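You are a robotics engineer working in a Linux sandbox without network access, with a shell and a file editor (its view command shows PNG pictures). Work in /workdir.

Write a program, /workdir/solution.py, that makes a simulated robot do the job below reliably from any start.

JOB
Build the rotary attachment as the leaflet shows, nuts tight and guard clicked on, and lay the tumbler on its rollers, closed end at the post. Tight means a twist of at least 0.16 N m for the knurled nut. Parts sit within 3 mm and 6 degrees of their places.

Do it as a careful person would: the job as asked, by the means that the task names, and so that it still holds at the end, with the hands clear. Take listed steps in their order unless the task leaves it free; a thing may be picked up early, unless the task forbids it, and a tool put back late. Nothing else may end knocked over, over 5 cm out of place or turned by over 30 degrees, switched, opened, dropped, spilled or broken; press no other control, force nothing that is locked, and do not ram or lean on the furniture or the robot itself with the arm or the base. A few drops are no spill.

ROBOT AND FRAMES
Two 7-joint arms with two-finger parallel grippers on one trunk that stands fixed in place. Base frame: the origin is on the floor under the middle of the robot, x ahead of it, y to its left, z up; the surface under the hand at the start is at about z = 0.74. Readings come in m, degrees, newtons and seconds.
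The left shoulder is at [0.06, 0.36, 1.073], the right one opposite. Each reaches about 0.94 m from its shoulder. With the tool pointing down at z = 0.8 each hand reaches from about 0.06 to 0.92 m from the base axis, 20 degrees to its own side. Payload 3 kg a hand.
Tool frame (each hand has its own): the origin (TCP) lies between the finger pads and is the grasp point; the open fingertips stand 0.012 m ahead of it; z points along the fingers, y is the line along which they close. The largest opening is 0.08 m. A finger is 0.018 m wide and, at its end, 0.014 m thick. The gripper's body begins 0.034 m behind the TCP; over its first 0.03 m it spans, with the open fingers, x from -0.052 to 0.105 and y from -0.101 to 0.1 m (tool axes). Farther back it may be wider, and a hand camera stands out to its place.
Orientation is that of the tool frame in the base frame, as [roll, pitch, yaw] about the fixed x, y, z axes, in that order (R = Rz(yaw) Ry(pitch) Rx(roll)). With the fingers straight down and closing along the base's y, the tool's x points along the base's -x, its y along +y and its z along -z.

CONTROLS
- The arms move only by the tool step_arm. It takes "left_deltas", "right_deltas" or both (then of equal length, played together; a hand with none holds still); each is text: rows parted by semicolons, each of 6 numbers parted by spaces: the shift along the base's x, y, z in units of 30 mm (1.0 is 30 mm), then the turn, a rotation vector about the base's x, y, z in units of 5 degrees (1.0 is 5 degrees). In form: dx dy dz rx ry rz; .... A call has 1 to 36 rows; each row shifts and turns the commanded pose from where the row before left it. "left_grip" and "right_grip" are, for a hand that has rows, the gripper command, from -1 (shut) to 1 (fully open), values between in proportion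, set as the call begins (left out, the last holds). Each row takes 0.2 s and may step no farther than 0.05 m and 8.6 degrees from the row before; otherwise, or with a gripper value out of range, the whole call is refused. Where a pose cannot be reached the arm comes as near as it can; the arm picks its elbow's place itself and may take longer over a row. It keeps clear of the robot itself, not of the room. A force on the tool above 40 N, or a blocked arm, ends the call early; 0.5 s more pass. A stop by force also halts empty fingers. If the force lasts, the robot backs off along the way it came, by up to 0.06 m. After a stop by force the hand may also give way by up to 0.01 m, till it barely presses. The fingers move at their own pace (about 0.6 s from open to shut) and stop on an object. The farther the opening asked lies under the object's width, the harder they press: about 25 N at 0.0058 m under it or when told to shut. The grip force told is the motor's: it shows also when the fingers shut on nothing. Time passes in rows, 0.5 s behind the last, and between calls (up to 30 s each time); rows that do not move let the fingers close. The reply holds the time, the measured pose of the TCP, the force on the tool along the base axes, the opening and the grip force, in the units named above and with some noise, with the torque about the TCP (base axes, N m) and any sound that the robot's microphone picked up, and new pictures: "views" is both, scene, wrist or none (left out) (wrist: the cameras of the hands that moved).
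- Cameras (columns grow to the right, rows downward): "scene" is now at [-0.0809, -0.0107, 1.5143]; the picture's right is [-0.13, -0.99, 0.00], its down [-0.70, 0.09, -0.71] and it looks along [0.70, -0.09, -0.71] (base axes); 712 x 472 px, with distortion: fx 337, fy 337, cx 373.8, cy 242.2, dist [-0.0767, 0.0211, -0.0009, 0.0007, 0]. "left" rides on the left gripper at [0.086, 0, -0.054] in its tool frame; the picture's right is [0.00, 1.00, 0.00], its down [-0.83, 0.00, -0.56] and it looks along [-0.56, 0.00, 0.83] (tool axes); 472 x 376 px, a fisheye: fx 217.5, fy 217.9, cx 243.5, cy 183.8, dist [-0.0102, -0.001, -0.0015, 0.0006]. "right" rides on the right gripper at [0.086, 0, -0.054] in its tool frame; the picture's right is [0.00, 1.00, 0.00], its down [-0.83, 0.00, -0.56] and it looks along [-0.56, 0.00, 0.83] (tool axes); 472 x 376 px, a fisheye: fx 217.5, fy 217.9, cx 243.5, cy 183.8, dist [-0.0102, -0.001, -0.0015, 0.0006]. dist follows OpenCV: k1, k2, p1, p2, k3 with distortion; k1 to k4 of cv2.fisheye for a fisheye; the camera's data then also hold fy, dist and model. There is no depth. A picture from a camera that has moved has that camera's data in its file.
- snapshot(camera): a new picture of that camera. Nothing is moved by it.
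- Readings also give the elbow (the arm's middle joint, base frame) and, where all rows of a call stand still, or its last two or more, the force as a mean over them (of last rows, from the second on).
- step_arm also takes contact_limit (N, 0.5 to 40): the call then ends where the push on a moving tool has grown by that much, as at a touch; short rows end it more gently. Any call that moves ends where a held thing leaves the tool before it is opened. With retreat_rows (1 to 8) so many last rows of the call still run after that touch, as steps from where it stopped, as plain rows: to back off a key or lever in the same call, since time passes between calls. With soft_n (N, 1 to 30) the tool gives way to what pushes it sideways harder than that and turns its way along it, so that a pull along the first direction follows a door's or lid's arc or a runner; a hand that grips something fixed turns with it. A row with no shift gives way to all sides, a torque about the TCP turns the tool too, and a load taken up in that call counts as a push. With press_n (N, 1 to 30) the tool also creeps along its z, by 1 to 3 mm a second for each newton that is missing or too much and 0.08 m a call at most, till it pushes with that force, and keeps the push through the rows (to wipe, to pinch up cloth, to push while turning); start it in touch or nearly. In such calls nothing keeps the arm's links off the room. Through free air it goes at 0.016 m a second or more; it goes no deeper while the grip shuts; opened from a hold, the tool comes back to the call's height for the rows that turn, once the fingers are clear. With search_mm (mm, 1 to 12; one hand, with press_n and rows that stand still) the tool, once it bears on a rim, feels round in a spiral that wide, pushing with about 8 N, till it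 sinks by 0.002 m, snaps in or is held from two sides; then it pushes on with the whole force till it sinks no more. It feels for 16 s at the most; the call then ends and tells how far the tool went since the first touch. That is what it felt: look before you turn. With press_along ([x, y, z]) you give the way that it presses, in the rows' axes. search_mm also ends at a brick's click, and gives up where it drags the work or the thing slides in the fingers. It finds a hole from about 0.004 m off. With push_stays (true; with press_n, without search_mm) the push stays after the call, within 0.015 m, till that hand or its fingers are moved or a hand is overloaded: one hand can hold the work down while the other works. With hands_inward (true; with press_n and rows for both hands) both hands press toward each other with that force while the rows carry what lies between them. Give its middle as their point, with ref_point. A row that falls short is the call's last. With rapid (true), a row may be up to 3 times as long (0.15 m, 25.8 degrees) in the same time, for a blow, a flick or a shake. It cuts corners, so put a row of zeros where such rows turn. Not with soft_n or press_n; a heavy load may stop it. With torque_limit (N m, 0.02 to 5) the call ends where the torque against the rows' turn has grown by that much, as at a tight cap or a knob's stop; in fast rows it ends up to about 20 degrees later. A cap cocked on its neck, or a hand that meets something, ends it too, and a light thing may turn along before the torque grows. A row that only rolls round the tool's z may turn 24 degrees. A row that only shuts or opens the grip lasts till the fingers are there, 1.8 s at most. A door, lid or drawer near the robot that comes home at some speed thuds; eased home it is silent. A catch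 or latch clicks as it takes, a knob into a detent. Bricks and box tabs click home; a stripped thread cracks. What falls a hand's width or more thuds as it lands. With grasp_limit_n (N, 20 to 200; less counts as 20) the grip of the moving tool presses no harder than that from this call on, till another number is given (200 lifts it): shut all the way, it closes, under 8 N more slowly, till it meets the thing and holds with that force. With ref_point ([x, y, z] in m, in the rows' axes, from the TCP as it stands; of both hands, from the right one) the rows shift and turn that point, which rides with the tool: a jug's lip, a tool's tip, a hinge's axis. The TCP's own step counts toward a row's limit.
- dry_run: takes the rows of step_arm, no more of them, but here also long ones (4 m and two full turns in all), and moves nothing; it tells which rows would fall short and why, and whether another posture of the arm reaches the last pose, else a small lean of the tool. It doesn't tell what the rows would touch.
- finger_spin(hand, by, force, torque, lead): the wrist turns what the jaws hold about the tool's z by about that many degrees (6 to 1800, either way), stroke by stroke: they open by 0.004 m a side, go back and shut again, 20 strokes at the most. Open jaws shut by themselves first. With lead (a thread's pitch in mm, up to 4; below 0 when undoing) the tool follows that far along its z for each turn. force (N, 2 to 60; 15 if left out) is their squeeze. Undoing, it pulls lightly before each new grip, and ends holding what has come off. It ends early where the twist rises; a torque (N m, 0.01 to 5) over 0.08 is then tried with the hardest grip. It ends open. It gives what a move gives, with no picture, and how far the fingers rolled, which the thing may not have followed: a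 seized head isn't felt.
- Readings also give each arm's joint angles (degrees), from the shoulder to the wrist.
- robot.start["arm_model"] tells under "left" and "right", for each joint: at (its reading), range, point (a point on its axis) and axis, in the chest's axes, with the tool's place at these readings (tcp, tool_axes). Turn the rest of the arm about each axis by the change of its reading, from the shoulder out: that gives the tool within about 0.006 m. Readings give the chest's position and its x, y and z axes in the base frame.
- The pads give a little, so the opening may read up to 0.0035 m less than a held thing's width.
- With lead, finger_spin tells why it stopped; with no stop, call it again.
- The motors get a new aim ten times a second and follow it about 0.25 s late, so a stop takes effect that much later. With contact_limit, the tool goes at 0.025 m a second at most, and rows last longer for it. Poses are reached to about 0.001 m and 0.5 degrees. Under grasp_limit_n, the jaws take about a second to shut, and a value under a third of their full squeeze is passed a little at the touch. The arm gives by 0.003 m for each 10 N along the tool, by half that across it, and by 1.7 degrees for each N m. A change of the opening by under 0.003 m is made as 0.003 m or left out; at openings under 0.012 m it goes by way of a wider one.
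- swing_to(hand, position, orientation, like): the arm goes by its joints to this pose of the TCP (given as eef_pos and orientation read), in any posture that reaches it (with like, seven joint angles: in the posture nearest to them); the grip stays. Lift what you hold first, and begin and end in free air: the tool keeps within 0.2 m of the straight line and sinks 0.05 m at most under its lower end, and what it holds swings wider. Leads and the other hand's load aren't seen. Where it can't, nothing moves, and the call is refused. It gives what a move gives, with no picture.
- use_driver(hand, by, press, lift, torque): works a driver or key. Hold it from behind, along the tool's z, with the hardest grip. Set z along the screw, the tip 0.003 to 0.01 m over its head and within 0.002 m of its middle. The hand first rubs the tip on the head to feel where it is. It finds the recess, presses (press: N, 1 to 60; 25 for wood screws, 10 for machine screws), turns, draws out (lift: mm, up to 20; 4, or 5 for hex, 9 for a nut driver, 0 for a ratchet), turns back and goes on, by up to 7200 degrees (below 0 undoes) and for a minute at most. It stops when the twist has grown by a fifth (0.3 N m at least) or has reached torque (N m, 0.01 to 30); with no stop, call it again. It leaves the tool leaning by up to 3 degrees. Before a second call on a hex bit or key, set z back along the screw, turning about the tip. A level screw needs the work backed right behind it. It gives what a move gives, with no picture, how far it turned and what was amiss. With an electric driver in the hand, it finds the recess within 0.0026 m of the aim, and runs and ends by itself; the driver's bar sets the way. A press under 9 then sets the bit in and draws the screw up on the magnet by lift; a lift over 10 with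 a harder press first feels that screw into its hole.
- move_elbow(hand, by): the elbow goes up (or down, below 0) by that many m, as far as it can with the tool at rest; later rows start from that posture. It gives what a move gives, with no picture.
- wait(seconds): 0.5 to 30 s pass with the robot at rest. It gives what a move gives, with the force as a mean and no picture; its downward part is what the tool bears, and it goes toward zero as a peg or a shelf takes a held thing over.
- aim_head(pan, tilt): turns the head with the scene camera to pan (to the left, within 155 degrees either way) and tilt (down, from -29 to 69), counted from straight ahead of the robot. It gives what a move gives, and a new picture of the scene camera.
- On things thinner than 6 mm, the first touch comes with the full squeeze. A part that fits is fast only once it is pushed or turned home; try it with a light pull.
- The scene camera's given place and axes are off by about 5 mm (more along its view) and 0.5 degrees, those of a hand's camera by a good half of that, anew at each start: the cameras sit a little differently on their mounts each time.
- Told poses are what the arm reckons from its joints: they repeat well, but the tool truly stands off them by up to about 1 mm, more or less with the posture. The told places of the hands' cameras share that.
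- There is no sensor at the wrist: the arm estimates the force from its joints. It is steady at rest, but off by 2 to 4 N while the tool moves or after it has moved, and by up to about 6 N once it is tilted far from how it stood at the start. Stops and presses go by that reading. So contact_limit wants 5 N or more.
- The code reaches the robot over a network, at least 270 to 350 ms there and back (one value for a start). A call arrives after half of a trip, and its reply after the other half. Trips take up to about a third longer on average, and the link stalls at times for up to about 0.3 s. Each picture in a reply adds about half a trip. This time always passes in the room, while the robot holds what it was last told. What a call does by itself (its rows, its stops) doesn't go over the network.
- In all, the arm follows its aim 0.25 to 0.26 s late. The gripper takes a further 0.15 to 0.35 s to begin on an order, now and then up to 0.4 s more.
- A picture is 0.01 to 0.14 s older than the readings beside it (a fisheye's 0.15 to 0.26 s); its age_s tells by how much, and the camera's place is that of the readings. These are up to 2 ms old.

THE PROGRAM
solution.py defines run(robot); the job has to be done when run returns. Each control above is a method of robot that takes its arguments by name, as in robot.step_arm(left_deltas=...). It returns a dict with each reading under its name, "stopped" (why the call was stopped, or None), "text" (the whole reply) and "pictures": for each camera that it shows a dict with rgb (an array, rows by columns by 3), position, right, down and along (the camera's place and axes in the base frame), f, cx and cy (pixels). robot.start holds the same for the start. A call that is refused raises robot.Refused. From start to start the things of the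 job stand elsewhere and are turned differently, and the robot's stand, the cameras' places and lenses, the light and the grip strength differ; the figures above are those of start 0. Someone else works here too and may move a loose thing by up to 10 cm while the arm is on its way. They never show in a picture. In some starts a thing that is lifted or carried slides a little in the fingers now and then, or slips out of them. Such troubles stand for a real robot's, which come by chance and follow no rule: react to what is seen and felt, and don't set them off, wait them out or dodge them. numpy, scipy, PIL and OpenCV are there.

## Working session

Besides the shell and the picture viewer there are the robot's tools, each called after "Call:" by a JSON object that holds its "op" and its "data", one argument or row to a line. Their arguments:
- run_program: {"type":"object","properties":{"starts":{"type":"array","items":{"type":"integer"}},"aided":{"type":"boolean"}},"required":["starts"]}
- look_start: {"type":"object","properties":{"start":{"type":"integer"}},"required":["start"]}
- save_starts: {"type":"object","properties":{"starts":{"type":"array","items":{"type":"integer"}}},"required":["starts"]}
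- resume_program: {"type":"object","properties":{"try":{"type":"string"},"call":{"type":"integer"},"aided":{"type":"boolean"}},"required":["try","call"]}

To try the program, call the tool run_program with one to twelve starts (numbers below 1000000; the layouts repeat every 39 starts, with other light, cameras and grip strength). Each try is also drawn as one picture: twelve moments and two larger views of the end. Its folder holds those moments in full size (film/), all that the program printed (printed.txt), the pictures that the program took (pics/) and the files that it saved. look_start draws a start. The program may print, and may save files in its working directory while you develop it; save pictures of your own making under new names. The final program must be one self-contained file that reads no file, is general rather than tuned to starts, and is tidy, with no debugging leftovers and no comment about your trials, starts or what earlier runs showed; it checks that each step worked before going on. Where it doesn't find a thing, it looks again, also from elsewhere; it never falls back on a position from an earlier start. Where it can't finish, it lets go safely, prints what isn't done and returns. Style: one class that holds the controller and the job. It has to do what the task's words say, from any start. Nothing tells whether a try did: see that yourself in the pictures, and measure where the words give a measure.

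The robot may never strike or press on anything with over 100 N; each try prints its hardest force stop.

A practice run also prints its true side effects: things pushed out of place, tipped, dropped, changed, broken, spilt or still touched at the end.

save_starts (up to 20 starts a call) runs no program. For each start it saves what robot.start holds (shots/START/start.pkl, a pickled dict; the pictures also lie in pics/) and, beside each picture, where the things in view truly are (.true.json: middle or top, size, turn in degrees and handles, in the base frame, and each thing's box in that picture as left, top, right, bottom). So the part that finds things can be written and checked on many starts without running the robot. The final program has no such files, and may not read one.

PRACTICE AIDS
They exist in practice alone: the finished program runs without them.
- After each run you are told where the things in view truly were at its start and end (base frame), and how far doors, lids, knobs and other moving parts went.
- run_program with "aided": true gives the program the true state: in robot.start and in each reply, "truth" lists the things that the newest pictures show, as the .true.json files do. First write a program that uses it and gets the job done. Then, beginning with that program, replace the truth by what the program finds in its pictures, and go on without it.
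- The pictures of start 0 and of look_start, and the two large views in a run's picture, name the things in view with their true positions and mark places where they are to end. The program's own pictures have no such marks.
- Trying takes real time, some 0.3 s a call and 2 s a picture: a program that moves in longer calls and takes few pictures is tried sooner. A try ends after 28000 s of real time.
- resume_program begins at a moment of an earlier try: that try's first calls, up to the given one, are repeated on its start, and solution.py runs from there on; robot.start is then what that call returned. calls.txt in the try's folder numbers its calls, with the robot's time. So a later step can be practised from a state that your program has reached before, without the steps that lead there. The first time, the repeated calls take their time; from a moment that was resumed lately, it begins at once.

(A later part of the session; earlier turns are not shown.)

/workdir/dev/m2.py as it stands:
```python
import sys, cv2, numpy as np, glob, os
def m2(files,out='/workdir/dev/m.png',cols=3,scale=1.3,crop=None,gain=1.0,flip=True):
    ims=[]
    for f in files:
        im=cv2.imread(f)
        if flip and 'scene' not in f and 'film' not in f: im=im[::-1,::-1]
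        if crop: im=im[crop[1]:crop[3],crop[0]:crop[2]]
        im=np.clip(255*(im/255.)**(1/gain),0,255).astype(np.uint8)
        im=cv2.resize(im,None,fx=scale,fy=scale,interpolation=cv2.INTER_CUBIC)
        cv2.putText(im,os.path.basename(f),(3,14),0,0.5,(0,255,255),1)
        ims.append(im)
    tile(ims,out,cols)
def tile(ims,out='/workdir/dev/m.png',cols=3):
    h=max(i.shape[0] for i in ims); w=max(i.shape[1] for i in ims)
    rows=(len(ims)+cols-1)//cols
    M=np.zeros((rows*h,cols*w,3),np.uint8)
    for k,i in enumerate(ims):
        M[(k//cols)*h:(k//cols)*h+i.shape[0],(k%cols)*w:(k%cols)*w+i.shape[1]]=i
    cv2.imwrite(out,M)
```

```bash
cd /workdir; cat parts/e_job.py
```

```text
# ----------------------------------------------------------------------------------------- the job

CAMERA_ON_TOOL = np.array([0.086, 0, -0.054]), unit([-0.56, 0, 0.83])
IN_HAND = (3 * MM, 0.5 * MM, 1 * MM, 0.008, 0.08, 0.008)
STAYING = (3 * MM, 3 * MM, 0.05 * MM, 0.0005, 0.0005, 0.03)
ON_PINS = (1 * MM, 1 * MM, 3 * MM, 0.04, 0.04, 0.03)
NEAR_SPANS = (12, 8, 5, 3, 1.5)
HOVER = 55 * MM
HOP_COST = 3.5
THREAD = NUT.entry[2]
NUT_OPEN, NUT_SOFT = 31 * MM, 19.5 * MM
NUT_TWIST = 0.16


class RotaryBuilder:
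    """Drives the two arms through the leaflet's steps. A step that goes wrong raises RuntimeError."""

    def __init__(self, robot):
        self.robot = robot
        self.reply = robot.start
        self.cameras = {hand: Record(error=np.eye(4)) for hand in HANDS}
        self.things = []
        self.base = None
        self.table_top = None
        self.strangers = None
        self.working = None
        self.held = None

    def note(self, text):
        print(f'{self.reply["clock"]:6.1f} s  {text}')

    # Moving

    def tool(self, hand):
        turn = Rotation.from_euler('xyz', self.reply[f'{hand}_orientation'], degrees=True)
        return frame(self.reply[f'{hand}_eef_pos'], turn.as_matrix())

    def opening(self, hand):
        return self.reply[f'{hand}_width']

    def play(self, hand, poses, opening=None, look=False, **options):
        """Steps a hand through poses, a row each. Tells whether it got through without a stop."""
        path = [self.tool(hand)] + list(poses) + [poses[-1]] * look
        rows = [np.r_[(b[:3, 3] - a[:3, 3]) / 0.03, np.degrees(rotvec(b[:3, :3] @ a[:3, :3].T)) / 5]
                for a, b in zip(path, path[1:])]
        if opening is not None:
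            options[f'{hand}_grip'] = float(np.clip(opening / 0.04 - 1, -1, 1))
        for first in range(0, len(rows), 36):
            text = ';'.join(' '.join(f'{v:.4f}' for v in row) for row in rows[first:first + 36])
            if look and first + 36 >= len(rows):
                options['views'] = 'wrist'
            try:
                self.reply = self.robot.step_arm(**{f'{hand}_deltas': text}, **options)
            except self.robot.Refused as refusal:
                raise RuntimeError(f'a move was refused: {refusal}')
            if self.held:
                self.held.pose = self.tool(hand) @ self.held.in_hand
                if self.opening(hand) < self.held.width - 5 * MM:
                    raise RuntimeError(f'the {self.held.kind.name} slipped out of the fingers')
            if self.reply['stopped']:
                return False
        return True

    def move(self, hand, pose, pace=0.045, **options):
        return self.play(hand, blend(hand, self.tool(hand), pose, pace), **options)

    def grip(self, hand, opening, rows=1):
        self.play(hand, [self.tool(hand)] * rows, opening)

    def home_in(self, hand, pose):
        """Moves to a pose nearby and takes out what the joints' friction leaves of the way."""
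        aim = pose
        for _ in range(3):
            if not self.move(hand, aim, 0.02):
                raise RuntimeError(f'the {hand} hand was stopped: {self.reply["stopped"]}')
            left = (pose[:3, 3] - self.tool(hand)[:3, 3]) * [1, 1, 0]
            if np.linalg.norm(left) < 0.6 * MM:
                return
            aim = shifted(pose, 0.3 * MM * unit(left))

    def others(self, *excepted):
        return [thing for thing in self.things if all(thing is not other for other in excepted)]

    def ground(self, *without):
        return terrain(self.others(self.held, *without), self.strangers)

    def travel(self, hand, goal, opening=None, look=False):
        """Takes a hand up, over everything on the way, and down to a pose."""
        if self.working not in (None, hand):
            self.park(self.working)
        self.working = hand
        start = self.tool(hand)
        points = np.vstack(hand_points(round(max(self.opening(hand), opening or 0) / MM)))
        if self.held:
            points = np.vstack([points, carry(self.held.in_hand, self.held.kind.skin)])
        corners = [start, goal]
        if np.linalg.norm(goal[:2, 3] - start[:2, 3]) > 6 * MM or np.linalg.norm(rotvec(goal[:3, :3] @ start[:3, :3].T)) > 0.1:
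            track, ground = np.array([start] + blend(hand, start, goal, 0.012)), self.ground()
            room = np.minimum(headroom(ground.clear, spread_over(track, points)) - 15 * MM,
                              headroom(ground.far, posture(hand, track)[0][:, None]) - 0.06)
            if room.min() < 0:
                level = (track[:, 2, 3] - room).max()
                corners[1:1] = [shifted(pose, (level - pose[2, 3]) * Z) for pose in corners if pose[2, 3] < level]
        path = [pose for a, b in zip(corners, corners[1:]) for pose in blend(hand, a, b)]
        if not self.play(hand, path, opening, look):
            raise RuntimeError(f'the {hand} hand was stopped on its way: {self.reply["stopped"]}')
        if np.linalg.norm(self.tool(hand)[:3, 3] - goal[:3, 3]) > 0.01:
            raise RuntimeError(f'the {hand} hand did not get to its place')

    def park(self, hand):
        self.working = hand
        self.travel(hand, frame((0.42, 0.45 * HANDS[hand], 1.0), pointing(0, 0)))
        self.working = None

    # Looking

    def view(self, hand):
        """The newest picture of a hand's camera."""
        if hand not in (self.reply.get('pictures') or {}):
            self.reply = {**self.reply, **self.robot.snapshot(camera=hand)}
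        return view_of(self.reply['pictures'][hand], self.cameras[hand], self.tool(hand), self.opening(hand))

    def look_at(self, hand, point, yaw, distance=0.28):
        """A view of a point, from as near to the asked side as the arm allows; None if it allows none."""
        tools, costs = [], []
        for turn, lean, away in itertools.product(range(-90, 91, 15), (-15, 0, 15), (1, 1.2, 1.5)):
            R = pointing(yaw + turn, lean)
            tools.append(frame(point - R @ (CAMERA_ON_TOOL[0] + away * distance * CAMERA_ON_TOOL[1]), R))
            costs.append(abs(turn) / 25 + 6 * (away - 1))
        tools = np.array(tools)
        tools[:, 2, 3] = np.maximum(tools[:, 2, 3], TABLE + (0.09 if self.strangers is not None else 0.17))
        costs = costs + rate(hand, np.array([shifted(tool, -0.025 * Z) for tool in tools]), 0.08, self.ground())
        if not np.isfinite(costs.min()):
            return None
        self.travel(hand, tools[costs.argmin()], 0.08, look=True)
        return self.view(hand)

    def locate(self, thing, views, spans, askew=False):
        """Fits a loose thing to the views: level on what it stands on, or askew if that matches clearly better."""
        kind, others = thing.kind, self.others(thing)
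        eye = np.mean([view.told[:3, 3] for view in views], 0)
        free = Record(kind=kind, pose=thing.pose, quality=0)
        if askew or kind.loose:
            fit([free], views, others, [ASKEW], spans)
        level = Record(kind=kind, pose=free.pose)
        if kind.seats:
            level.pose = levelled(kind, free.pose, relief_of(others), eye)
        fit([level], views, others, [RESTING], spans)
        best = level if level.quality > free.quality - 0.04 else free
        thing.pose, thing.quality, thing.support = best.pose, best.quality, best.support

    def seek(self, kind, views, wanted, area=AREA, thorough=False):
        """Up to so many things of a kind that these views show and that are not known yet, best first."""
        found = []
        for up in kind.rests:
            symmetric = abs(up[2]) > 0.9 and (len(kind.turns) > 1 or kind is LEAFLET)
            good = 0
            for guess in itertools.islice(scan(kind, up, views, self.things, area, self.table_top), wanted + 4):
                tried = [Record(kind=kind, pose=turned(guess, rot(Z, flip), carry(guess, kind.pivot)), seat=None)
                         for flip in ((0,) if symmetric else (0, 180))]
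                for thing in tried:
                    self.locate(thing, views, (10, 6, 4), thorough)
                    if thing.quality > 0.6 * CONVINCING:
                        self.locate(thing, views, (4, 2.5, 1.5), thorough)
                best = max(tried, key=lambda thing: thing.quality)
                best.quality -= 0.04 * (up is not kind.rests[0])
                if best.quality > CONVINCING and not any(overlap(best, other) for other in self.loose(kind) + self.seated(kind)):
                    rivals = [other for other in found if overlap(best, other)]
                    if all(other.quality < best.quality for other in rivals):
                        found = [other for other in found if not overlap(best, other)] + [best]
                    good += best.quality > CERTAIN
                if good >= wanted:
                    break
            if good >= wanted and not (kind.loose or thorough):
                break
        return sorted(found, key=lambda thing: -thing.quality)[:wanted]

    def hunt(self, kind, near):
        """Looks for one more thing of a kind: from several sides around a point, then all over the table."""
        around = np.clip([(near[i] - 0.18, near[i] + 0.18) for i in (0, 1)], *np.transpose(AREA)[..., None])
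        rounds = [(around, [(near[0], near[1], yaw) for yaw in (0, 70, -70)])]
        rounds += [(AREA, [(x, y, yaw) for x, yaw in ((0.6, 45), (0.85, 0), (0.7, -45))]) for y in (0.05, 0.35, -0.25)]
        for area, stops in rounds:
            views = []
            for x, y, yaw in stops:
                hand = 'left' if y > 0.05 or (y > -0.1 and self.working == 'left') else 'right'
                views += filter(None, [self.look_at(hand, np.array([x, y, TABLE]), yaw)])
                if len(views) > 1 and (found := self.seek(kind, views, 1, area, thorough=True)):
                    if found[0].quality > CERTAIN or yaw < 0:
                        self.things += found
                        reach = (middle(found[0])[1::-1] - MAP_CORNER[::-1]) / MM
                        cv2.circle(self.strangers, reach.astype(int).tolist(), int(kind.radius / MM) + 15, TABLE, -1)
                        return
        raise RuntimeError(f'no {kind.name} was found')

    def survey(self):
        """Looks over the table from all sides of the base."""
        views = [self.view(hand) for hand in HANDS]
        further = [(hand, np.array([x, 0.15 * side, TABLE])) for x in (0.75, 0.6, 0.9) for hand, side in HANDS.items()]
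        while not self.find_base(views):
            if not further:
                raise RuntimeError('the base was not found')
            views += filter(None, [self.look_at(*further.pop(0), 0, 0.4)])
        centre = self.base.pose[:3, 3]
        stations = {'right': (((-0.02, -0.30), 0), ((-0.02, -0.12), 80), ((-0.12, -0.12), 40), ((-0.04, -0.05), -15)),
                    'left': (((0.04, 0.30), 0), ((-0.12, 0.30), 20), ((-0.10, 0.10), -85), ((-0.03, 0.08), 0))}
        self.map_table([view for hand, stops in stations.items() for offset, yaw in stops
                        if (view := self.look_at(hand, centre + (*offset, 0), yaw))])

    def find_base(self, views):
        ways = [Record(kind=BASE, pose=guess @ frame(turn=rot(Z, flip)), seat=None)
                for guess in itertools.islice(scan(BASE, Z, views, [], AREA), 1) for flip in (0, 180)]
        for way in ways:
            fit([way], views, [], [RESTING], spans=(12, 8, 5, 3))
        ways = [way for way in ways if way.quality > 0.2]
        if ways:
            self.base = max(ways, key=lambda way: way.quality)
            self.things = [self.base]
        return bool(ways)

    def map_table(self, views):
        """Calibrates the hand cameras on the base, then finds the parts and whatever else stands about."""
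        cameras = list(self.cameras.values())
        self.find_base(views)
        fit(self.things, views, [], [RESTING], spans=(8, 6, 4, 2.5, 1.5), cameras=cameras)
        if self.base.quality < CONVINCING:
            raise RuntimeError('the base was not recognised')
        self.things += self.seek(LEAFLET, views, 1, ((self.base.pose[0, 3] + 0.06, AREA[0][1] + 0.05), AREA[1]))
        self.table_top = table_outline(views)
        for kind in (TRAY, ROLLER, TUMBLER, MOTOR, GUARD, BAR, POST, BLOCK, NUT):
            self.things += self.seek(kind, views, len(kind.seats) or 1)
        for roller in self.loose(ROLLER):
            if roller.pose[2, 3] > TABLE + 0.018:
                yaw = math.degrees(math.atan2(roller.pose[1, 2], roller.pose[0, 2]))
                self.things.append(Record(kind=CRADLE, pose=frame((*roller.pose[:2, 3], TABLE), rot(Z, yaw)), seat=None))
        sure = [thing for thing in self.things if any(thing.kind is kind for kind in (BASE, TRAY, BLOCK, MOTOR, GUARD, POST))]
        fit(sure, views, self.things, [RESTING] * len(sure), spans=(2.5, 1.5), cameras=cameras)
        self.strangers = carve(views, self.things, self.table_top)

    def loose(self, kind):
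        return [thing for thing in self.things if thing.kind is kind and thing.seat is None]

    def seated(self, kind=None):
        return [thing for thing in self.things if thing.seat is not None and (kind is None or thing.kind is kind)]

    def sight_base(self, views):
        """Brings the place of the base, and of all that sits on it, up to date."""
        fixed = [thing for thing in self.seated() if not thing.kind.round]
        shape = BASE.shape + [moved(solid, thing.seat) for thing in fixed for solid in thing.kind.shape]
        whole = Record(kind=Record(shape=shape, middle=BASE.middle), pose=self.base.pose)
        fit([whole], views, self.others(self.base, *fixed), [STAYING], (8, 5, 3, 1.5))
        if whole.quality < 0.8 * CONVINCING:
            tries = [Record(kind=whole.kind, pose=guess @ frame(turn=rot(Z, flip)))
                     for guess in [self.base.pose, *itertools.islice(scan(BASE, Z, views, [], AREA), 1)] for flip in (0, 180)]
            for other in tries:
                fit([other], views, self.others(self.base, *self.seated()), [RESTING], (25, 16, 10, 6, 3, 1.5))
            whole = max(tries, key=lambda other: other.quality)
            if whole.quality < CONVINCING:
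                return False
        yaw = math.degrees(math.atan2(whole.pose[1, 0], whole.pose[0, 0]))
        self.base.pose, self.base.quality = frame((*whole.pose[:2, 3], TABLE), rot(Z, yaw)), whole.quality
        for thing in self.seated():
            thing.pose = self.base.pose @ thing.seat
        return True

    def sight_held(self, view):
        """Finds how the held thing sits in the fingers; it may have slid or turned there."""
        thing, best = self.held, Record(quality=-1)
        slides = itertools.product((0, 5, 10), (0, 6, -6), (0, 12, -12, 25, -25))
        for count, (down, across, turn) in enumerate(slides):
            slid = frame((across * MM, 0, down * MM), rot(Y, turn))
            guess = Record(kind=thing.kind, pose=view.tool @ slid @ thing.in_hand)
            spreads = IN_HAND if count == 0 else np.multiply(IN_HAND, (1, 1, 3, 1, 1, 1))
            fit([guess], [view], self.others(thing), [spreads], NEAR_SPANS, axes=view.tool[:3, :3])
            best = guess if guess.quality > best.quality + 0.03 * (count > 0) else best
            if best.quality > CERTAIN:
                break
        thing.quality = best.quality
        if best.quality < 0.8 * CONVINCING:
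            raise RuntimeError(f'the {thing.kind.name} is not seen clearly in the fingers')
        thing.pose, thing.in_hand = best.pose, inverse(view.tool) @ best.pose

    # Planning

    def cheapest(self, hand, thing, costs, targets, ground, final=False):
        """The leg with the least of these costs, which are given by target and grasp."""
        target, grasp = np.unravel_index(costs.argmin(), costs.shape)
        grasps = grasps_of(thing.kind)
        leg = Record(cost=costs.min() + 0.3 * (self.working not in (None, hand)), hand=hand, thing=thing, ground=ground,
                     grip=grasps.tool[grasp], width=grasps.width[grasp], target=targets[target], final=final)
        leg.tools = [hold(hand, thing.kind, pose, leg.grip, leg.width + spare, ground)
                     for pose, spare in ((thing.pose, ground.spare), (leg.target, PUT_SPARE))]
        return leg

    def route(self, thing, goal, ground):
        """The first leg of the cheapest way to a goal: straight there, or by way of a spot on the table."""
        kind = thing.kind
        picks = {hand: grasp_costs(hand, kind, thing.pose, ground.spare, ground) for hand in HANDS}
        puts = {hand: grasp_costs(hand, kind, goal, PUT_SPARE, ground) for hand in HANDS}
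        tilt = 0 if kind is ROLLER or kind is TUMBLER else angle(thing.pose[2, :3], goal[2, :3])
        extra = grasps_of(kind).cost + 2 * HOP_COST * (tilt > 12)
        legs = [self.cheapest(hand, thing, (picks[hand] + puts[hand] + extra)[None], [goal], ground, True) for hand in HANDS]
        if min(leg.cost for leg in legs) > HOP_COST + 2 and np.isfinite([*puts.values()]).any():
            dislike = distance_from(np.array([0.68, np.clip((middle(thing)[1] + goal[1, 3]) / 2, -0.05, 0.15)]))
            for up in kind.rests:
                if (up is kind.rests[0] or angle(up, Z) < tilt - 30) and (spots := free_spots(kind, up, ground, self.table_top, dislike)):
                    onward = np.min([leg_costs(hand, kind, puts[hand], spots, ground.spare, ground).min(1) for hand in HANDS], 0)
                    onward = np.minimum(onward, 25 + angle(up, kind.rests[0]) / 10) + dislike(np.array(spots)[:, :3, 3]) + HOP_COST
                    legs += [self.cheapest(hand, thing, leg_costs(hand, kind, picks[hand], spots, PUT_SPARE, ground) + onward[:, None],
                                           spots, ground) for hand in HANDS]
        best = min(legs, key=lambda leg: leg.cost)
        if not best.final:
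            best.tools += self.cheapest(hand := min(HANDS, key=lambda h: puts[h].min()), thing, puts[hand][None], [goal], ground).tools[1:]
        return best

    def aside(self, thing, busy, ground):
        """A leg that takes a thing away from some busy points, and from where work is still to be done."""
        kind = thing.kind
        work = [middle(other) for other in self.others(thing) if other.kind.seats and other.seat is None]
        work = np.array(work + [carry(self.base.pose, (u * MM, 0, 0)) for u in ROWS * 2 + (-113,)] + list(busy) * 3)

        def dislike(places):
            nearness = np.maximum(0, 1 - np.linalg.norm(places[:, None, :2] - work[:, :2], axis=2) / 0.18) ** 2
            return 15 * nearness.sum(1) + distance_from(middle(thing))(places) + 15 * np.maximum(0, places[:, 0] - 0.78)

        spots = free_spots(kind, kind.rests[0], ground, self.table_top, dislike, 24)
        legs = [self.cheapest(hand, thing, dislike(np.array(spots)[:, :3, 3])[:, None]
                              + leg_costs(hand, kind, grasp_costs(hand, kind, thing.pose, ground.spare, ground), spots, PUT_SPARE, ground),
                              spots, ground) for hand in HANDS if spots]
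        return min(legs, key=lambda leg: leg.cost, default=Record(cost=np.inf))

    def clear_plan(self, solve, kind):
        """What solve(ground maker) plans, unless a tall loose part should make way first: then the leg that moves it."""
        best = Record(cost=np.inf)
        for ground in (self.ground, lambda *without: tight(self.ground(*without)),
                       lambda *without: tight(terrain(self.others(*without), None))):
            best = min(best, solve(ground), key=lambda plan: plan.cost)
            if best.cost > HOP_COST + 3:
                tall = [thing for thing in self.things if thing.kind.seats and thing.kind is not kind and thing.seat is None
                        and carry(thing.pose, thing.kind.skin)[:, 2].max() > TABLE + 0.03]
                free = solve(lambda *without: ground(*without, *tall))
                for thing in sorted(tall, key=lambda t: -middle(t)[2]) if free.cost + HOP_COST + 2 < best.cost else ():
                    if np.isinf(crowding(np.array(free.tools), free.width + PUT_SPARE, terrain([thing], None))).any():
                        leg = self.aside(thing, [tool[:3, 3] for tool in free.tools[:1] + free.tools[-1:]], ground(thing))
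                        if np.isfinite(leg.cost):
                            return leg
            if best.cost < 25:
                break
        if np.isinf(best.cost):
            raise RuntimeError(f'no hand has room for the {kind.name}')
        return best

    def plan(self, kind, goal):
        """The next leg toward having one of the loose things of a kind at a goal."""
        def solve(ground):
            best = Record(cost=np.inf)
            for thing in sorted(self.loose(kind), key=lambda t: np.linalg.norm(middle(t) - goal[:3, 3])):
                if best.cost > HOP_COST + 2:
                    best = min(best, self.route(thing, goal, ground(thing)), key=lambda leg: leg.cost)
            return best

        if not self.loose(kind):
            self.hunt(kind, self.base.pose[:3, 3])
        return self.clear_plan(solve, kind)

    def stroke(self, nut, ground):
        """The longest clockwise stroke on a seated nut: a hand and its tool poses, ten degrees apart."""
        grasps, options = grasps_of(NUT), []
        for hand, (grip, cost) in itertools.product(HANDS, zip(grasps.tool, grasps.cost)):
            if grip[2, 2] < -0.75:
                tools = np.array([frame(nut.pose[:3, 3], rot(Z, -yaw)) @ grip for yaw in range(0, 720, 10)])
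                able = np.tile(np.isfinite(rate(hand, tools[:36], NUT_OPEN, ground)), 2)
                first, count = max(((i, np.argmin(np.r_[able[i:i + 28], False])) for i in range(36)), key=lambda run: run[1])
                cost += (70 / (count - 1) if count > 3 else np.inf) + 6 * (1 + grip[2, 2]) + 0.3 * (hand != self.working)
                options.append(Record(cost=cost, hand=hand, tools=list(tools[first:first + count]), width=0.022, thing=nut))
        return min(options, key=lambda option: option.cost)
```

```bash
cd /workdir; cat parts/f_job.py
```

```text
    # Handling

    def take(self, leg):
        """Looks at a thing from just above and grips it. Tells False if it lay otherwise than the leg needs."""
        hand, thing, kind = leg.hand, leg.thing, leg.thing.kind
        grip, width, tool = leg.grip, leg.width, leg.tools[0]
        opening = min(width + leg.ground.spare, 0.08)
        expected = thing.pose = tool @ inverse(grip)
        self.travel(hand, shifted(tool, HOVER * way_out(tool)), opening, look=True)
        self.confirm(thing, self.view(hand))
        tool = thing.pose @ grip
        distance, turn = mismatch(kind, expected, thing.pose)
        if thing.quality < CONVINCING or distance > 0.01 or turn > 15 or np.isinf(rate(hand, tool[None], opening, tight(leg.ground))[0]):
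            return False
        self.move(hand, shifted(tool, 0.6 * HOVER * way_out(tool)), 0.02)
        if not self.move(hand, tool, 0.007, contact_limit=9) and self.tool(hand)[2, 3] > tool[2, 3] + 2 * MM:
            raise RuntimeError(f'the fingers met something on the way down to the {kind.name}')
        self.grip(hand, 0)
        if not width - 3.5 * MM < self.opening(hand) < width + 2 * MM:
            raise RuntimeError(f'the fingers did not close on the {kind.name} as they should')
        slack = (inverse(self.tool(hand)) @ tool)[:3, 3] * [1, 0, 1]
        thing.in_hand, thing.width, self.held = shifted(inverse(grip), slack), width, thing
        return True

    def confirm(self, thing, view):
        """Fits a loose thing to a near view; if the view does not show it there, it is sought anew."""
        expected = thing.pose
        self.locate(thing, [view], NEAR_SPANS)
        if thing.quality < CONVINCING:
            self.note(f'the {thing.kind.name} is not where it was; looking for it')
            self.things = self.others(thing)
            self.hunt(thing.kind, carry(expected, thing.kind.middle))

    def let_go(self, hand):
        """Opens the fingers a little and draws them up, for a look at what they held."""
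        self.held = None
        self.grip(hand, min(self.opening(hand) + PUT_SPARE + 0.5 * MM, 0.08))
        tool = self.tool(hand)
        if not self.move(hand, shifted(tool, HOVER * way_out(tool)), 0.025, look=True):
            raise RuntimeError(f'the {hand} hand was stopped as it let go: {self.reply["stopped"]}')
        return self.view(hand)

    def set_down(self, hand, spots, ground):
        """Stands the held thing on the first of some spots that the hand can serve."""
        thing = self.held
        for spot in spots:
            if (tool := hold(hand, thing.kind, spot, inverse(thing.in_hand), thing.width + PUT_SPARE, ground)) is not None:
                self.travel(hand, shifted(tool, 0.018 * Z))
                self.move(hand, shifted(tool, -0.5 * MM * Z), 0.004, contact_limit=6)
                self.confirm(thing, self.let_go(hand))
                return True
        return False

    def shift(self, leg):
        """Moves a thing to a spot on the table."""
        if self.take(leg) and not self.set_down(leg.hand, [leg.target], leg.ground):
            raise RuntimeError(f'the {leg.thing.kind.name} cannot be put down as it is held')

    def insert(self, leg):
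        """Carries the held thing over its place, lines it up by sight and lowers it there."""
        hand, thing, kind, ground = leg.hand, self.held, self.held.kind, leg.ground
        opening = thing.width + PUT_SPARE
        tool = hold(hand, kind, leg.target, inverse(thing.in_hand), opening, ground)
        if tool is None:
            raise RuntimeError(f'the {kind.name} cannot go to its place as it is held')
        seat = inverse(self.base.pose) @ tool @ thing.in_hand
        entry = shifted(seat, kind.entry)
        points = carry(self.base.pose @ entry, kind.skin)
        high, gate = 8 * MM - headroom(ground.near, points), 4 * MM - headroom(ground.close, points)

        def aim(place, lift):
            return shifted(self.base.pose @ place @ inverse(thing.in_hand), lift * Z)

        for attempt in range(3):
            for lift in (high, high, high, gate + 4 * MM):
                if lift == high and np.linalg.norm(self.tool(hand)[:3, 3] - aim(entry, high)[:3, 3]) < 4 * MM:
                    continue
                if lift == high or high > lift + 0.012:
                    self.travel(hand, aim(entry, lift), look=True)
                    view = self.view(hand)
                    self.sight_held(view)
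                    if not self.sight_base([view]):
                        raise RuntimeError('the base is not seen clearly')
            if np.isinf(rate(hand, aim(seat, MM)[None], opening, tight(terrain(self.others(thing), None)))[0]):
                raise RuntimeError(f'the {kind.name} has slid too far in the fingers')
            self.home_in(hand, aim(entry, gate))
            if kind is TUMBLER:
                self.move(hand, aim(seat, gate), 0.004, contact_limit=6)
            end = aim(entry if kind is NUT else seat, -0.5 * MM)
            self.move(hand, end, 0.007, contact_limit=8, **({'soft_n': 3} if attempt == 2 else {}))
            short = self.tool(hand)[2, 3] - end[2, 3]
            if short < 3 * MM:
                return seat
            self.note(f'the {kind.name} stopped {short / MM:.0f} mm above its place')
            self.move(hand, shifted(self.tool(hand), (high + 5 * MM - short) * Z), 0.02)
        raise RuntimeError(f'the {kind.name} does not go in')

    def sits(self, thing, seat, views):
        """Whether the views show a thing in its seat; its pose is brought up to date either way."""
        thing.pose = self.base.pose @ seat
        self.sight_base(views)
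        seen = Record(kind=thing.kind, pose=self.base.pose @ seat)
        fit([seen], views, self.others(thing), [ON_PINS], (10, 6, 4, 2.5, 1.5))
        distance, turn = mismatch(thing.kind, seen.pose, self.base.pose @ seat)
        thing.pose, thing.quality, thing.off = seen.pose, seen.quality, distance
        return seen.quality > 0.85 * CONVINCING and distance < 2.5 * MM and turn < 5

    def recover(self):
        """Brings the working hand back to being empty and clear after a step went wrong."""
        hand, thing = self.working, self.held
        if hand is None:
            return
        if thing is None:
            self.let_go(hand)
        elif self.opening(hand) < thing.width - 5 * MM:
            self.held, self.things = None, self.others(thing)
            self.hunt(thing.kind, middle(thing))
        else:
            ground, near = self.ground(), distance_from(np.array([0.68, 0.1 * HANDS[hand]]))
            spots = [spot for up in thing.kind.rests for spot in free_spots(thing.kind, up, ground, self.table_top, near)]
            if not self.set_down(hand, spots, ground):
                raise RuntimeError(f'there is no place to put the {thing.kind.name} down')

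    # The leaflet's steps

    def mount(self, kind, seat):
        """Brings one loose thing of a kind into a seat."""
        for _ in range(12):
            try:
                leg = self.plan(kind, self.base.pose @ shifted(seat, kind.entry * (kind is NUT)))
                if not leg.final:
                    self.shift(leg)
                    continue
                if not self.take(leg):
                    continue
                thing = self.held
                leg.target = self.base.pose @ seat
                place = self.insert(leg)
                start = shifted(place, kind.entry * (kind is NUT))
                if self.sits(thing, start, [self.let_go(leg.hand)]) or self.sits(thing, start, self.look_around(thing)):
                    thing.seat = place
                    return thing
                self.note(f'the {kind.name} does not sit in its place')
                self.things = self.others(thing)
                self.hunt(kind, middle(thing))
            except RuntimeError as trouble:
                self.note(trouble)
                self.recover()
        raise RuntimeError(f'the {kind.name} could not be mounted')

    def look_around(self, thing):
        """Two near views of a thing on the base."""
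        return [view for yaw in (-45, 45) if (view := self.look_at(self.working, middle(thing), yaw, 0.17))]

    def twist(self, hand, tools, squeeze):
        """Grips the nut at the first pose and turns it through the others."""
        self.grip(hand, squeeze)
        if not 0.019 < self.opening(hand) < 0.0245:
            raise RuntimeError('the fingers did not close on the nut as they should')
        self.play(hand, tools[1:])

    def tighten(self, nut):
        """Runs a nut down its stud, then turns it with the hardest grip until it resists as a tight nut does."""
        while (stroke := self.clear_plan(lambda ground: self.stroke(nut, ground(nut)), NUT)).thing is not nut:
            self.shift(stroke)
        hand, arc = stroke.hand, stroke.tools
        fine = [pose for a, b in zip(arc, arc[1:]) for pose in (turned(a, rot(Z, -5), nut.pose[:3, 3]), b)]
        sweep = 10 * (len(arc) - 1)
        height = THREAD
        self.travel(hand, shifted(arc[0], (height + 0.02) * Z), NUT_OPEN)
        self.home_in(hand, shifted(arc[0], (height + 0.012) * Z))
        self.move(hand, shifted(arc[0], height * Z), 0.005, contact_limit=9)
        turns = 0
        while turns < THREAD / MM + 0.3:
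            heights = np.maximum(height - np.linspace(0, sweep / 360, len(fine) + 1) * MM, 0)
            self.twist(hand, [shifted(tool, h * Z) for tool, h in zip([arc[0]] + fine, heights)], NUT_SOFT)
            height, turns = heights[-1], turns + sweep / 360
            self.grip(hand, NUT_OPEN)
            self.play(hand, [shifted(tool, height * Z) for tool in fine[-2::-1] + [arc[0]]])
        twists = []
        for attempt in range(3):
            self.twist(hand, [arc[0]] + fine[:12], 0)
            self.grip(hand, NUT_OPEN)
            self.play(hand, fine[:12][-2::-1] + [arc[0]])
            for step in range(min(6, len(arc) - 1)):
                self.twist(hand, [self.tool(hand), fine[2 * step], arc[step + 1]], 0)
                self.play(hand, [self.tool(hand)] * 3)
                held = self.reply[f'{hand}_wrist_torque'][2]
                self.grip(hand, NUT_OPEN, rows=4)
                twists.append(held - self.reply[f'{hand}_wrist_torque'][2])
                if sum(twist >= NUT_TWIST for twist in twists) >= 2:
                    break
            self.note(f'nut twists {np.round(twists, 2)}')
            if sum(twist >= NUT_TWIST for twist in twists) >= 2:
                break
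            self.move(hand, arc[0])
        if not self.sits(nut, nut.seat, [self.let_go(hand)]):
            raise RuntimeError('the nut is not down on its bar')

    def click(self, guard):
        """Presses the guard home with shut fingers."""
        top, ground = carry(guard.pose, (0, 0, 54 * MM)), self.ground()
        tips = hand_points(0)[0]
        tips = tips[tips[:, 2] > 0.011]
        options = []
        for hand in HANDS:
            turns = [pointing(yaw, lean) for yaw in range(0, 360, 15) for lean in (0, 10, 20, 30)]
            lowest = [(spots := tips @ R.T)[spots[:, 2] < spots[:, 2].min() + 0.5 * MM].mean(0) for R in turns]
            tools = np.array([frame(top + 4 * MM * Z - low, R) for R, low in zip(turns, lowest)])
            costs = rate(hand, tools, 0, ground) + 8 * (1 + tools[:, 2, 2]) + 0.3 * (hand != self.working)
            options.append((costs.min(), hand, tools[costs.argmin()]))
        cost, hand, tool = min(options, key=lambda option: option[0])
        if np.isinf(cost):
            raise RuntimeError('no hand can press the guard')
        self.travel(hand, shifted(tool, 0.01 * Z), 0)
        self.grip(hand, 0)
        self.home_in(hand, tool)
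        give = -0.15 * MM * (Z + tool[2, 2] * tool[:3, 2])
        for force in range(6, 37, 3):
            self.move(hand, shifted(tool, force * give - 4 * MM * Z), 0.002)
            self.note(f'press {force} {self.reply[hand + "_contact_force"]} {self.reply[hand + "_eef_pos"]} {self.reply.get("sound")}')
            if 'click' in self.reply['text'] or self.reply['stopped']:
                self.note(self.reply['text'])
                break
        self.move(hand, shifted(tool, HOVER * Z), look=True)

    def build(self):
        self.survey()
        for kind in ORDER:
            for seat in sorted(kind.seats, key=lambda seat: -(self.base.pose @ seat)[0, 3]):
                thing = self.mount(kind, seat)
                if kind is NUT:
                    self.tighten(thing)
                if kind is GUARD:
                    self.click(thing)
                self.note(f'{kind.name}: done')
        self.park(self.working)


def run(robot):
    RotaryBuilder(robot).build()
```

```bash
cd /workdir; cat dev/off.py dev/u2.py dev/u4.py dev/u5.py; cat shots/0/pics/000_scene.true.json | head -c 1500
```

```text
import sys,json,glob,os,time,re; sys.path.insert(0,'/workdir/dev')
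from sol import *
from m2 import tile
from truth import truth
np.set_printoptions(precision=2,suppress=True,linewidth=200)
MOUNT=frame((0.086,0,-0.054),np.array([[0,1,0],[-0.8267,0,-0.5626],[-0.5626,0,0.8267]]).T)
def cams(): return {h:Record(error=np.eye(4)) for h in HANDS}
def picture(path):
    c=json.load(open(path.replace('.png','.json'))); c['rgb']=cv2.imread(path)[:,:,::-1]; return c
def load(path,C,opening=0.08):
    c=picture(path); v=view_of(c,C[path.split('_')[-1][:-4]],None,opening); v.tool=v.told@inverse(MOUNT); v.rgb=c['rgb']; v.name=os.path.basename(path); return v
def draw(v,things,scale=2,crop=None,hand=False,others=None):
    im=cv2.resize((255*(v.rgb[:,:,::-1]/255)**0.8).astype(np.uint8),None,fx=scale,fy=scale,interpolation=cv2.INTER_CUBIC)
    pts=[]
    for t in things:
        e=outline(v,t,things if others is None else others)
        if e is None: continue
        pts.append(e.pixels)
        for p in (e.pixels+0.5)*scale-0.5: cv2.circle(im,(int(round(p[0])),int(round(p[1]))),1 if scale>3 else 0,(0,255,0),-1)
    if hand:
        m=cv2.resize(open_field(v),None,fx=scale,fy=scale); im[cv2.Canny((m*255).astype(np.uint8),50,100)>0]=(0,0,255)
    if crop is not None and pts:
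        P=np.vstack(pts[:1]); lo=np.maximum((P.min(0)-crop)*scale,0).astype(int); hi=((P.max(0)+crop)*scale).astype(int); im=im[lo[1]:hi[1],lo[0]:hi[0]]
    im=im[::-1,::-1].copy(); cv2.putText(im,v.name,(3,12),0,0.4,(0,255,255),1); return im
NAMES={'rotary base':BASE,'bearing block':BLOCK,'stepper motor':MOTOR,'drive roller':ROLLER,'keeper bar':BAR,'knurled nut':NUT,'gear guard':GUARD,'stop post':POST,'steel tumbler':TUMBLER}
def true_things(i):
    out=[]
    for t in truth(i%39):
        k=NAMES.get(t['name'])
        if k is None: continue
        R=rot(Z,t['yaw'])
        if k is ROLLER: R=LYING
        elif t['tilt']: R=R@rot(X,t['tilt'])
        out.append(Record(kind=k,pose=frame(np.array(t['centre'])-R@k.middle+[0,0,0.0005*(k in(BLOCK,NUT))+0.002*(k is BASE)],R),tilt=t['tilt']))
    return out
def say(t):
    R=t.pose[:3,:3]; return '%-13s %s yaw %6.1f tilt %5.1f q %.2f n %d'%(t.kind.name,np.round(middle(t)*1000,1),math.degrees(math.atan2(R[1,0],R[0,0])),angle(R[:,2],Z),getattr(t,'quality',-1),getattr(t,'support',-1))
from off import *
class Fake: start={'clock':0}
def report(b,i,short=False):
    T=true_things(i); used=set()
    for t in b.things:
        c=[(mismatch(t.kind,t.pose,u.pose),j) for j,u in enumerate(T) if u.kind is t.kind]
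        if c:
            (d,a),j=min(c); used.add(j)
            if not short or d>0.002 or a>8 or t.quality<0.6: print('  ',say(t),'| err',np.round((middle(t)-middle(T[j]))*1000,1),'%.0f deg'%a,'true tilt',T[j].tilt)
        elif t.kind is not CRADLE: print("  ",say(t))
    for j,u in enumerate(T):
        if j not in used: print('   MISSING',say(u))
if __name__=='__main__':
  for i in map(int,sys.argv[1:]):
    b=RotaryBuilder(Fake); V=[load(f,b.cameras) for f in sorted(glob.glob('/workdir/runs/009_start%d/pics/00[1-5]*t.png'%i))]
    t0=time.time(); b.map_table(V); print(i,'%.1f s'%(time.time()-t0),[np.r_[c.error[:3,3],rotvec(c.error[:3,:3])]*1000 for c in b.cameras.values()]); report(b,i,len(sys.argv)>2)
  H=terrain(b.things,b.strangers).bare
  im=cv2.applyColorMap(np.clip((H-TABLE)*2000+30,0,255).astype(np.uint8),cv2.COLORMAP_TURBO); im[~b.table_top]//=2
  cv2.imwrite('m1.png',im[::-1,::-1])
  tile([draw(v,b.things,1.3,hand=True) for v in V[:6]],cols=3)
# planner on true layouts
from off import *
class Fake: start={'clock':0}
def scene(i):
    b=RotaryBuilder(Fake); T=true_things(i)
    for t in T: t.seat=None
    b.base=[t for t in T if t.kind is BASE][0]; b.base.pose[2,3]=TABLE
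    post=[t for t in T if t.kind is POST][0].pose[:3,3]
    T.append(Record(kind=TRAY,pose=frame((post[0],post[1]+.105,TABLE)),seat=None))
    T.append(Record(kind=LEAFLET,pose=frame((post[0]+.25,post[1]+.055,TABLE)),seat=None))
    for r in [t for t in T if t.kind is ROLLER]: T.append(Record(kind=CRADLE,pose=frame((*r.pose[:2,3],TABLE)),seat=None))
    b.things=T; b.strangers=np.full(MAP_SIZE,TABLE,np.float32); b.table_top=np.zeros(MAP_SIZE,bool)
    b.table_top[int((post[0]-.09-MAP_CORNER[0])/MM):int((post[0]+.4-MAP_CORNER[0])/MM),int((post[1]-.29-MAP_CORNER[1])/MM):int((post[1]+.42-MAP_CORNER[1])/MM)]=True
    return b
def lean(t): return angle(t[:3,2],-Z)
def simulate(i,verbose=False):
    b=scene(i); out=[]; t0=time.time(); legs=[]
    def do(leg):
        a,c=leg.tools[:2]; k=leg.thing.kind
        out.append('%s%s%s%d/%d(%.0f)'%(k.name.split()[-1][:2],'' if leg.final else '>',leg.hand[0].upper(),lean(a),lean(c),leg.cost)); legs.append((leg.hand,a,c,k.name))
        b.working=leg.hand; leg.thing.pose=leg.target
        if verbose and not leg.final: print(say(leg.thing))
    for kind in ORDER:
        for s in sorted(kind.seats,key=lambda s:(s[0,3]>0,-(b.base.pose@s)[0,3])):
            for n in range(4):
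                try: leg=b.plan(kind,b.base.pose@shifted(s,kind.entry*(kind is NUT)))
                except RuntimeError as e: out.append('!!'+kind.name); break
                do(leg)
                if leg.final:
                    nut=leg.thing; nut.seat=s; nut.pose=b.base.pose@s
                    for m in range(3*(kind is NUT)):
                        try: st=b.clear_plan(lambda g: b.stroke(nut,g(nut)),NUT)
                        except RuntimeError: out.append('!!arc'); break
                        if st.thing is nut:
                            out.append('[%s%d %d]'%(st.hand[0].upper(),lean(st.tools[0]),10*len(st.tools)-10)); legs.append((st.hand,st.tools[0],st.tools[-1],'arc')); break
                        do(st)
                    break
            else: out.append('!!loop')
    print(i,'%.0fs'%(time.time()-t0),' '.join(out),flush=True); return legs
if __name__=='__main__':
    import pickle
    for i in map(int,sys.argv[1:]): pickle.dump(simulate(i),open('legs%d.pkl'%i,'wb'))
from u4 import *
def why(b,kind,pose,spare,ground):
    G=grasps_of(kind); opts=alike(kind,pose)[None]@G.tool[:,None]; W=np.repeat(G.width,opts.shape[1]); C=np.repeat(G.cost,opts.shape[1]); opts=opts.reshape(-1,4,4)
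    k=(np.abs(opts[:,2,1])<.14)&(opts[:,2,2]<-.37); opts,W,C=opts[k],W[k],C[k]
    for h in HANDS:
        wrist,st,roll=posture(h,opts); a=(st<REACH)&(np.abs(roll+45)<153)
        print(h,len(opts),'reach',a.sum(),'min stretch %.3f'%st.min(),end=' ')
        wf=headroom(ground.far,wrist[:,None])>0.06; print('wrist',(a&wf).sum(),end=' ')
        tp=np.array([headroom(ground.close,carry(o,hand_points(round((w+spare)/MM))[0])) for o,w in zip(opts,W)])
        bd=np.array([headroom(ground.near,carry(o,hand_points(round((w+spare)/MM))[1])) for o,w in zip(opts,W)])
        print('tips',(a&(tp>.0008)).sum(),'body',(a&(bd>.0025)).sum(),'both',(a&(tp>.0008)&(bd>.0025)).sum())
        for j in np.argsort(-np.where(a,np.minimum(tp,bd-.0017),-1))[:2]:
            P=carry(opts[j],hand_points(round((W[j]+spare)/MM))[1]); q=P[(P[:,2]-under(ground.near,P)).argmin()]
            print('    lean %.0f tips %.1f body %.1f'%(lean(opts[j]),tp[j]*1e3,bd[j]*1e3),opts[j][:3,3],'worst body pt',q,'in tool',carry(inverse(opts[j]),q)*1000)
if __name__=='__main__':
    b=scene(1); pass
    for t in b.things: print(say(t))
    s=sorted(BLOCK.seats,key=lambda s:-(b.base.pose@s)[0,3])[0]; print(s[:3,3]*1000)
    why(b,BLOCK,b.base.pose@s,PUT_SPARE,b.ground())
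{"time_s": 0.0, "things": [{"name": "rotary base", "centre": [0.756, -0.031, 0.776], "size": [0.28, 0.12, 0.073], "yaw": -86.0, "tilt": 0, "foot_top_z": [0.74, 0.813], "box": [305, 207, 391, 248]}, {"name": "bearing block", "centre": [0.753, 0.145, 0.757], "size": [0.016, 0.034, 0.035], "yaw": 77.0, "tilt": 0, "foot_top_z": [0.74, 0.775], "box": [289, 225, 298, 239]}, {"name": "bearing block", "centre": [0.656, 0.171, 0.757], "size": [0.016, 0.034, 0.035], "yaw": 151.0, "tilt": 0, "foot_top_z": [0.74, 0.775], "box": [278, 248, 291, 260]}, {"name": "bearing block", "centre": [0.66, 0.276, 0.757], "size": [0.016, 0.034, 0.035], "yaw": -53.0, "tilt": 0, "foot_top_z": [0.74, 0.775], "box": [244, 248, 256, 264]}, {"name": "bearing block", "centre": [0.843, 0.292, 0.757], "size": [0.016, 0.034, 0.035], "yaw": -27.0, "tilt": 0, "foot_top_z": [0.74, 0.775], "box": [246, 212, 259, 224]}, {"name": "stepper motor", "centre": [0.76, 0.247, 0.763], "size": [0.06, 0.072, 0.046], "yaw": -71.0, "tilt": 0, "foot_top_z": [0.74, 0.786], "box": [251, 222, 272, 247]}, {"name": "drive roller", "centre": [0.682, -0.301, 0.763], "size": [0.03, 0.03, 0.216], "yaw": -90.0, "tilt": 90, "foot_top_z": [0.747, 0.779], "box": [421, 212, 445, 261]}, {"name": "drive roller", "centre": [0.682, -0.359, 0.763], "size": [0.03, 0.03, 0.216], "yaw": -90.0, "tilt": 90, "foot_top_z": [0.747, 0.779], "box": [439, 210, 463, 260]}, {"name": "keeper bar", "centre": [0.595, 0.1, 0.758], "size": [0.016, 0.086, 0.01], "yaw
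```

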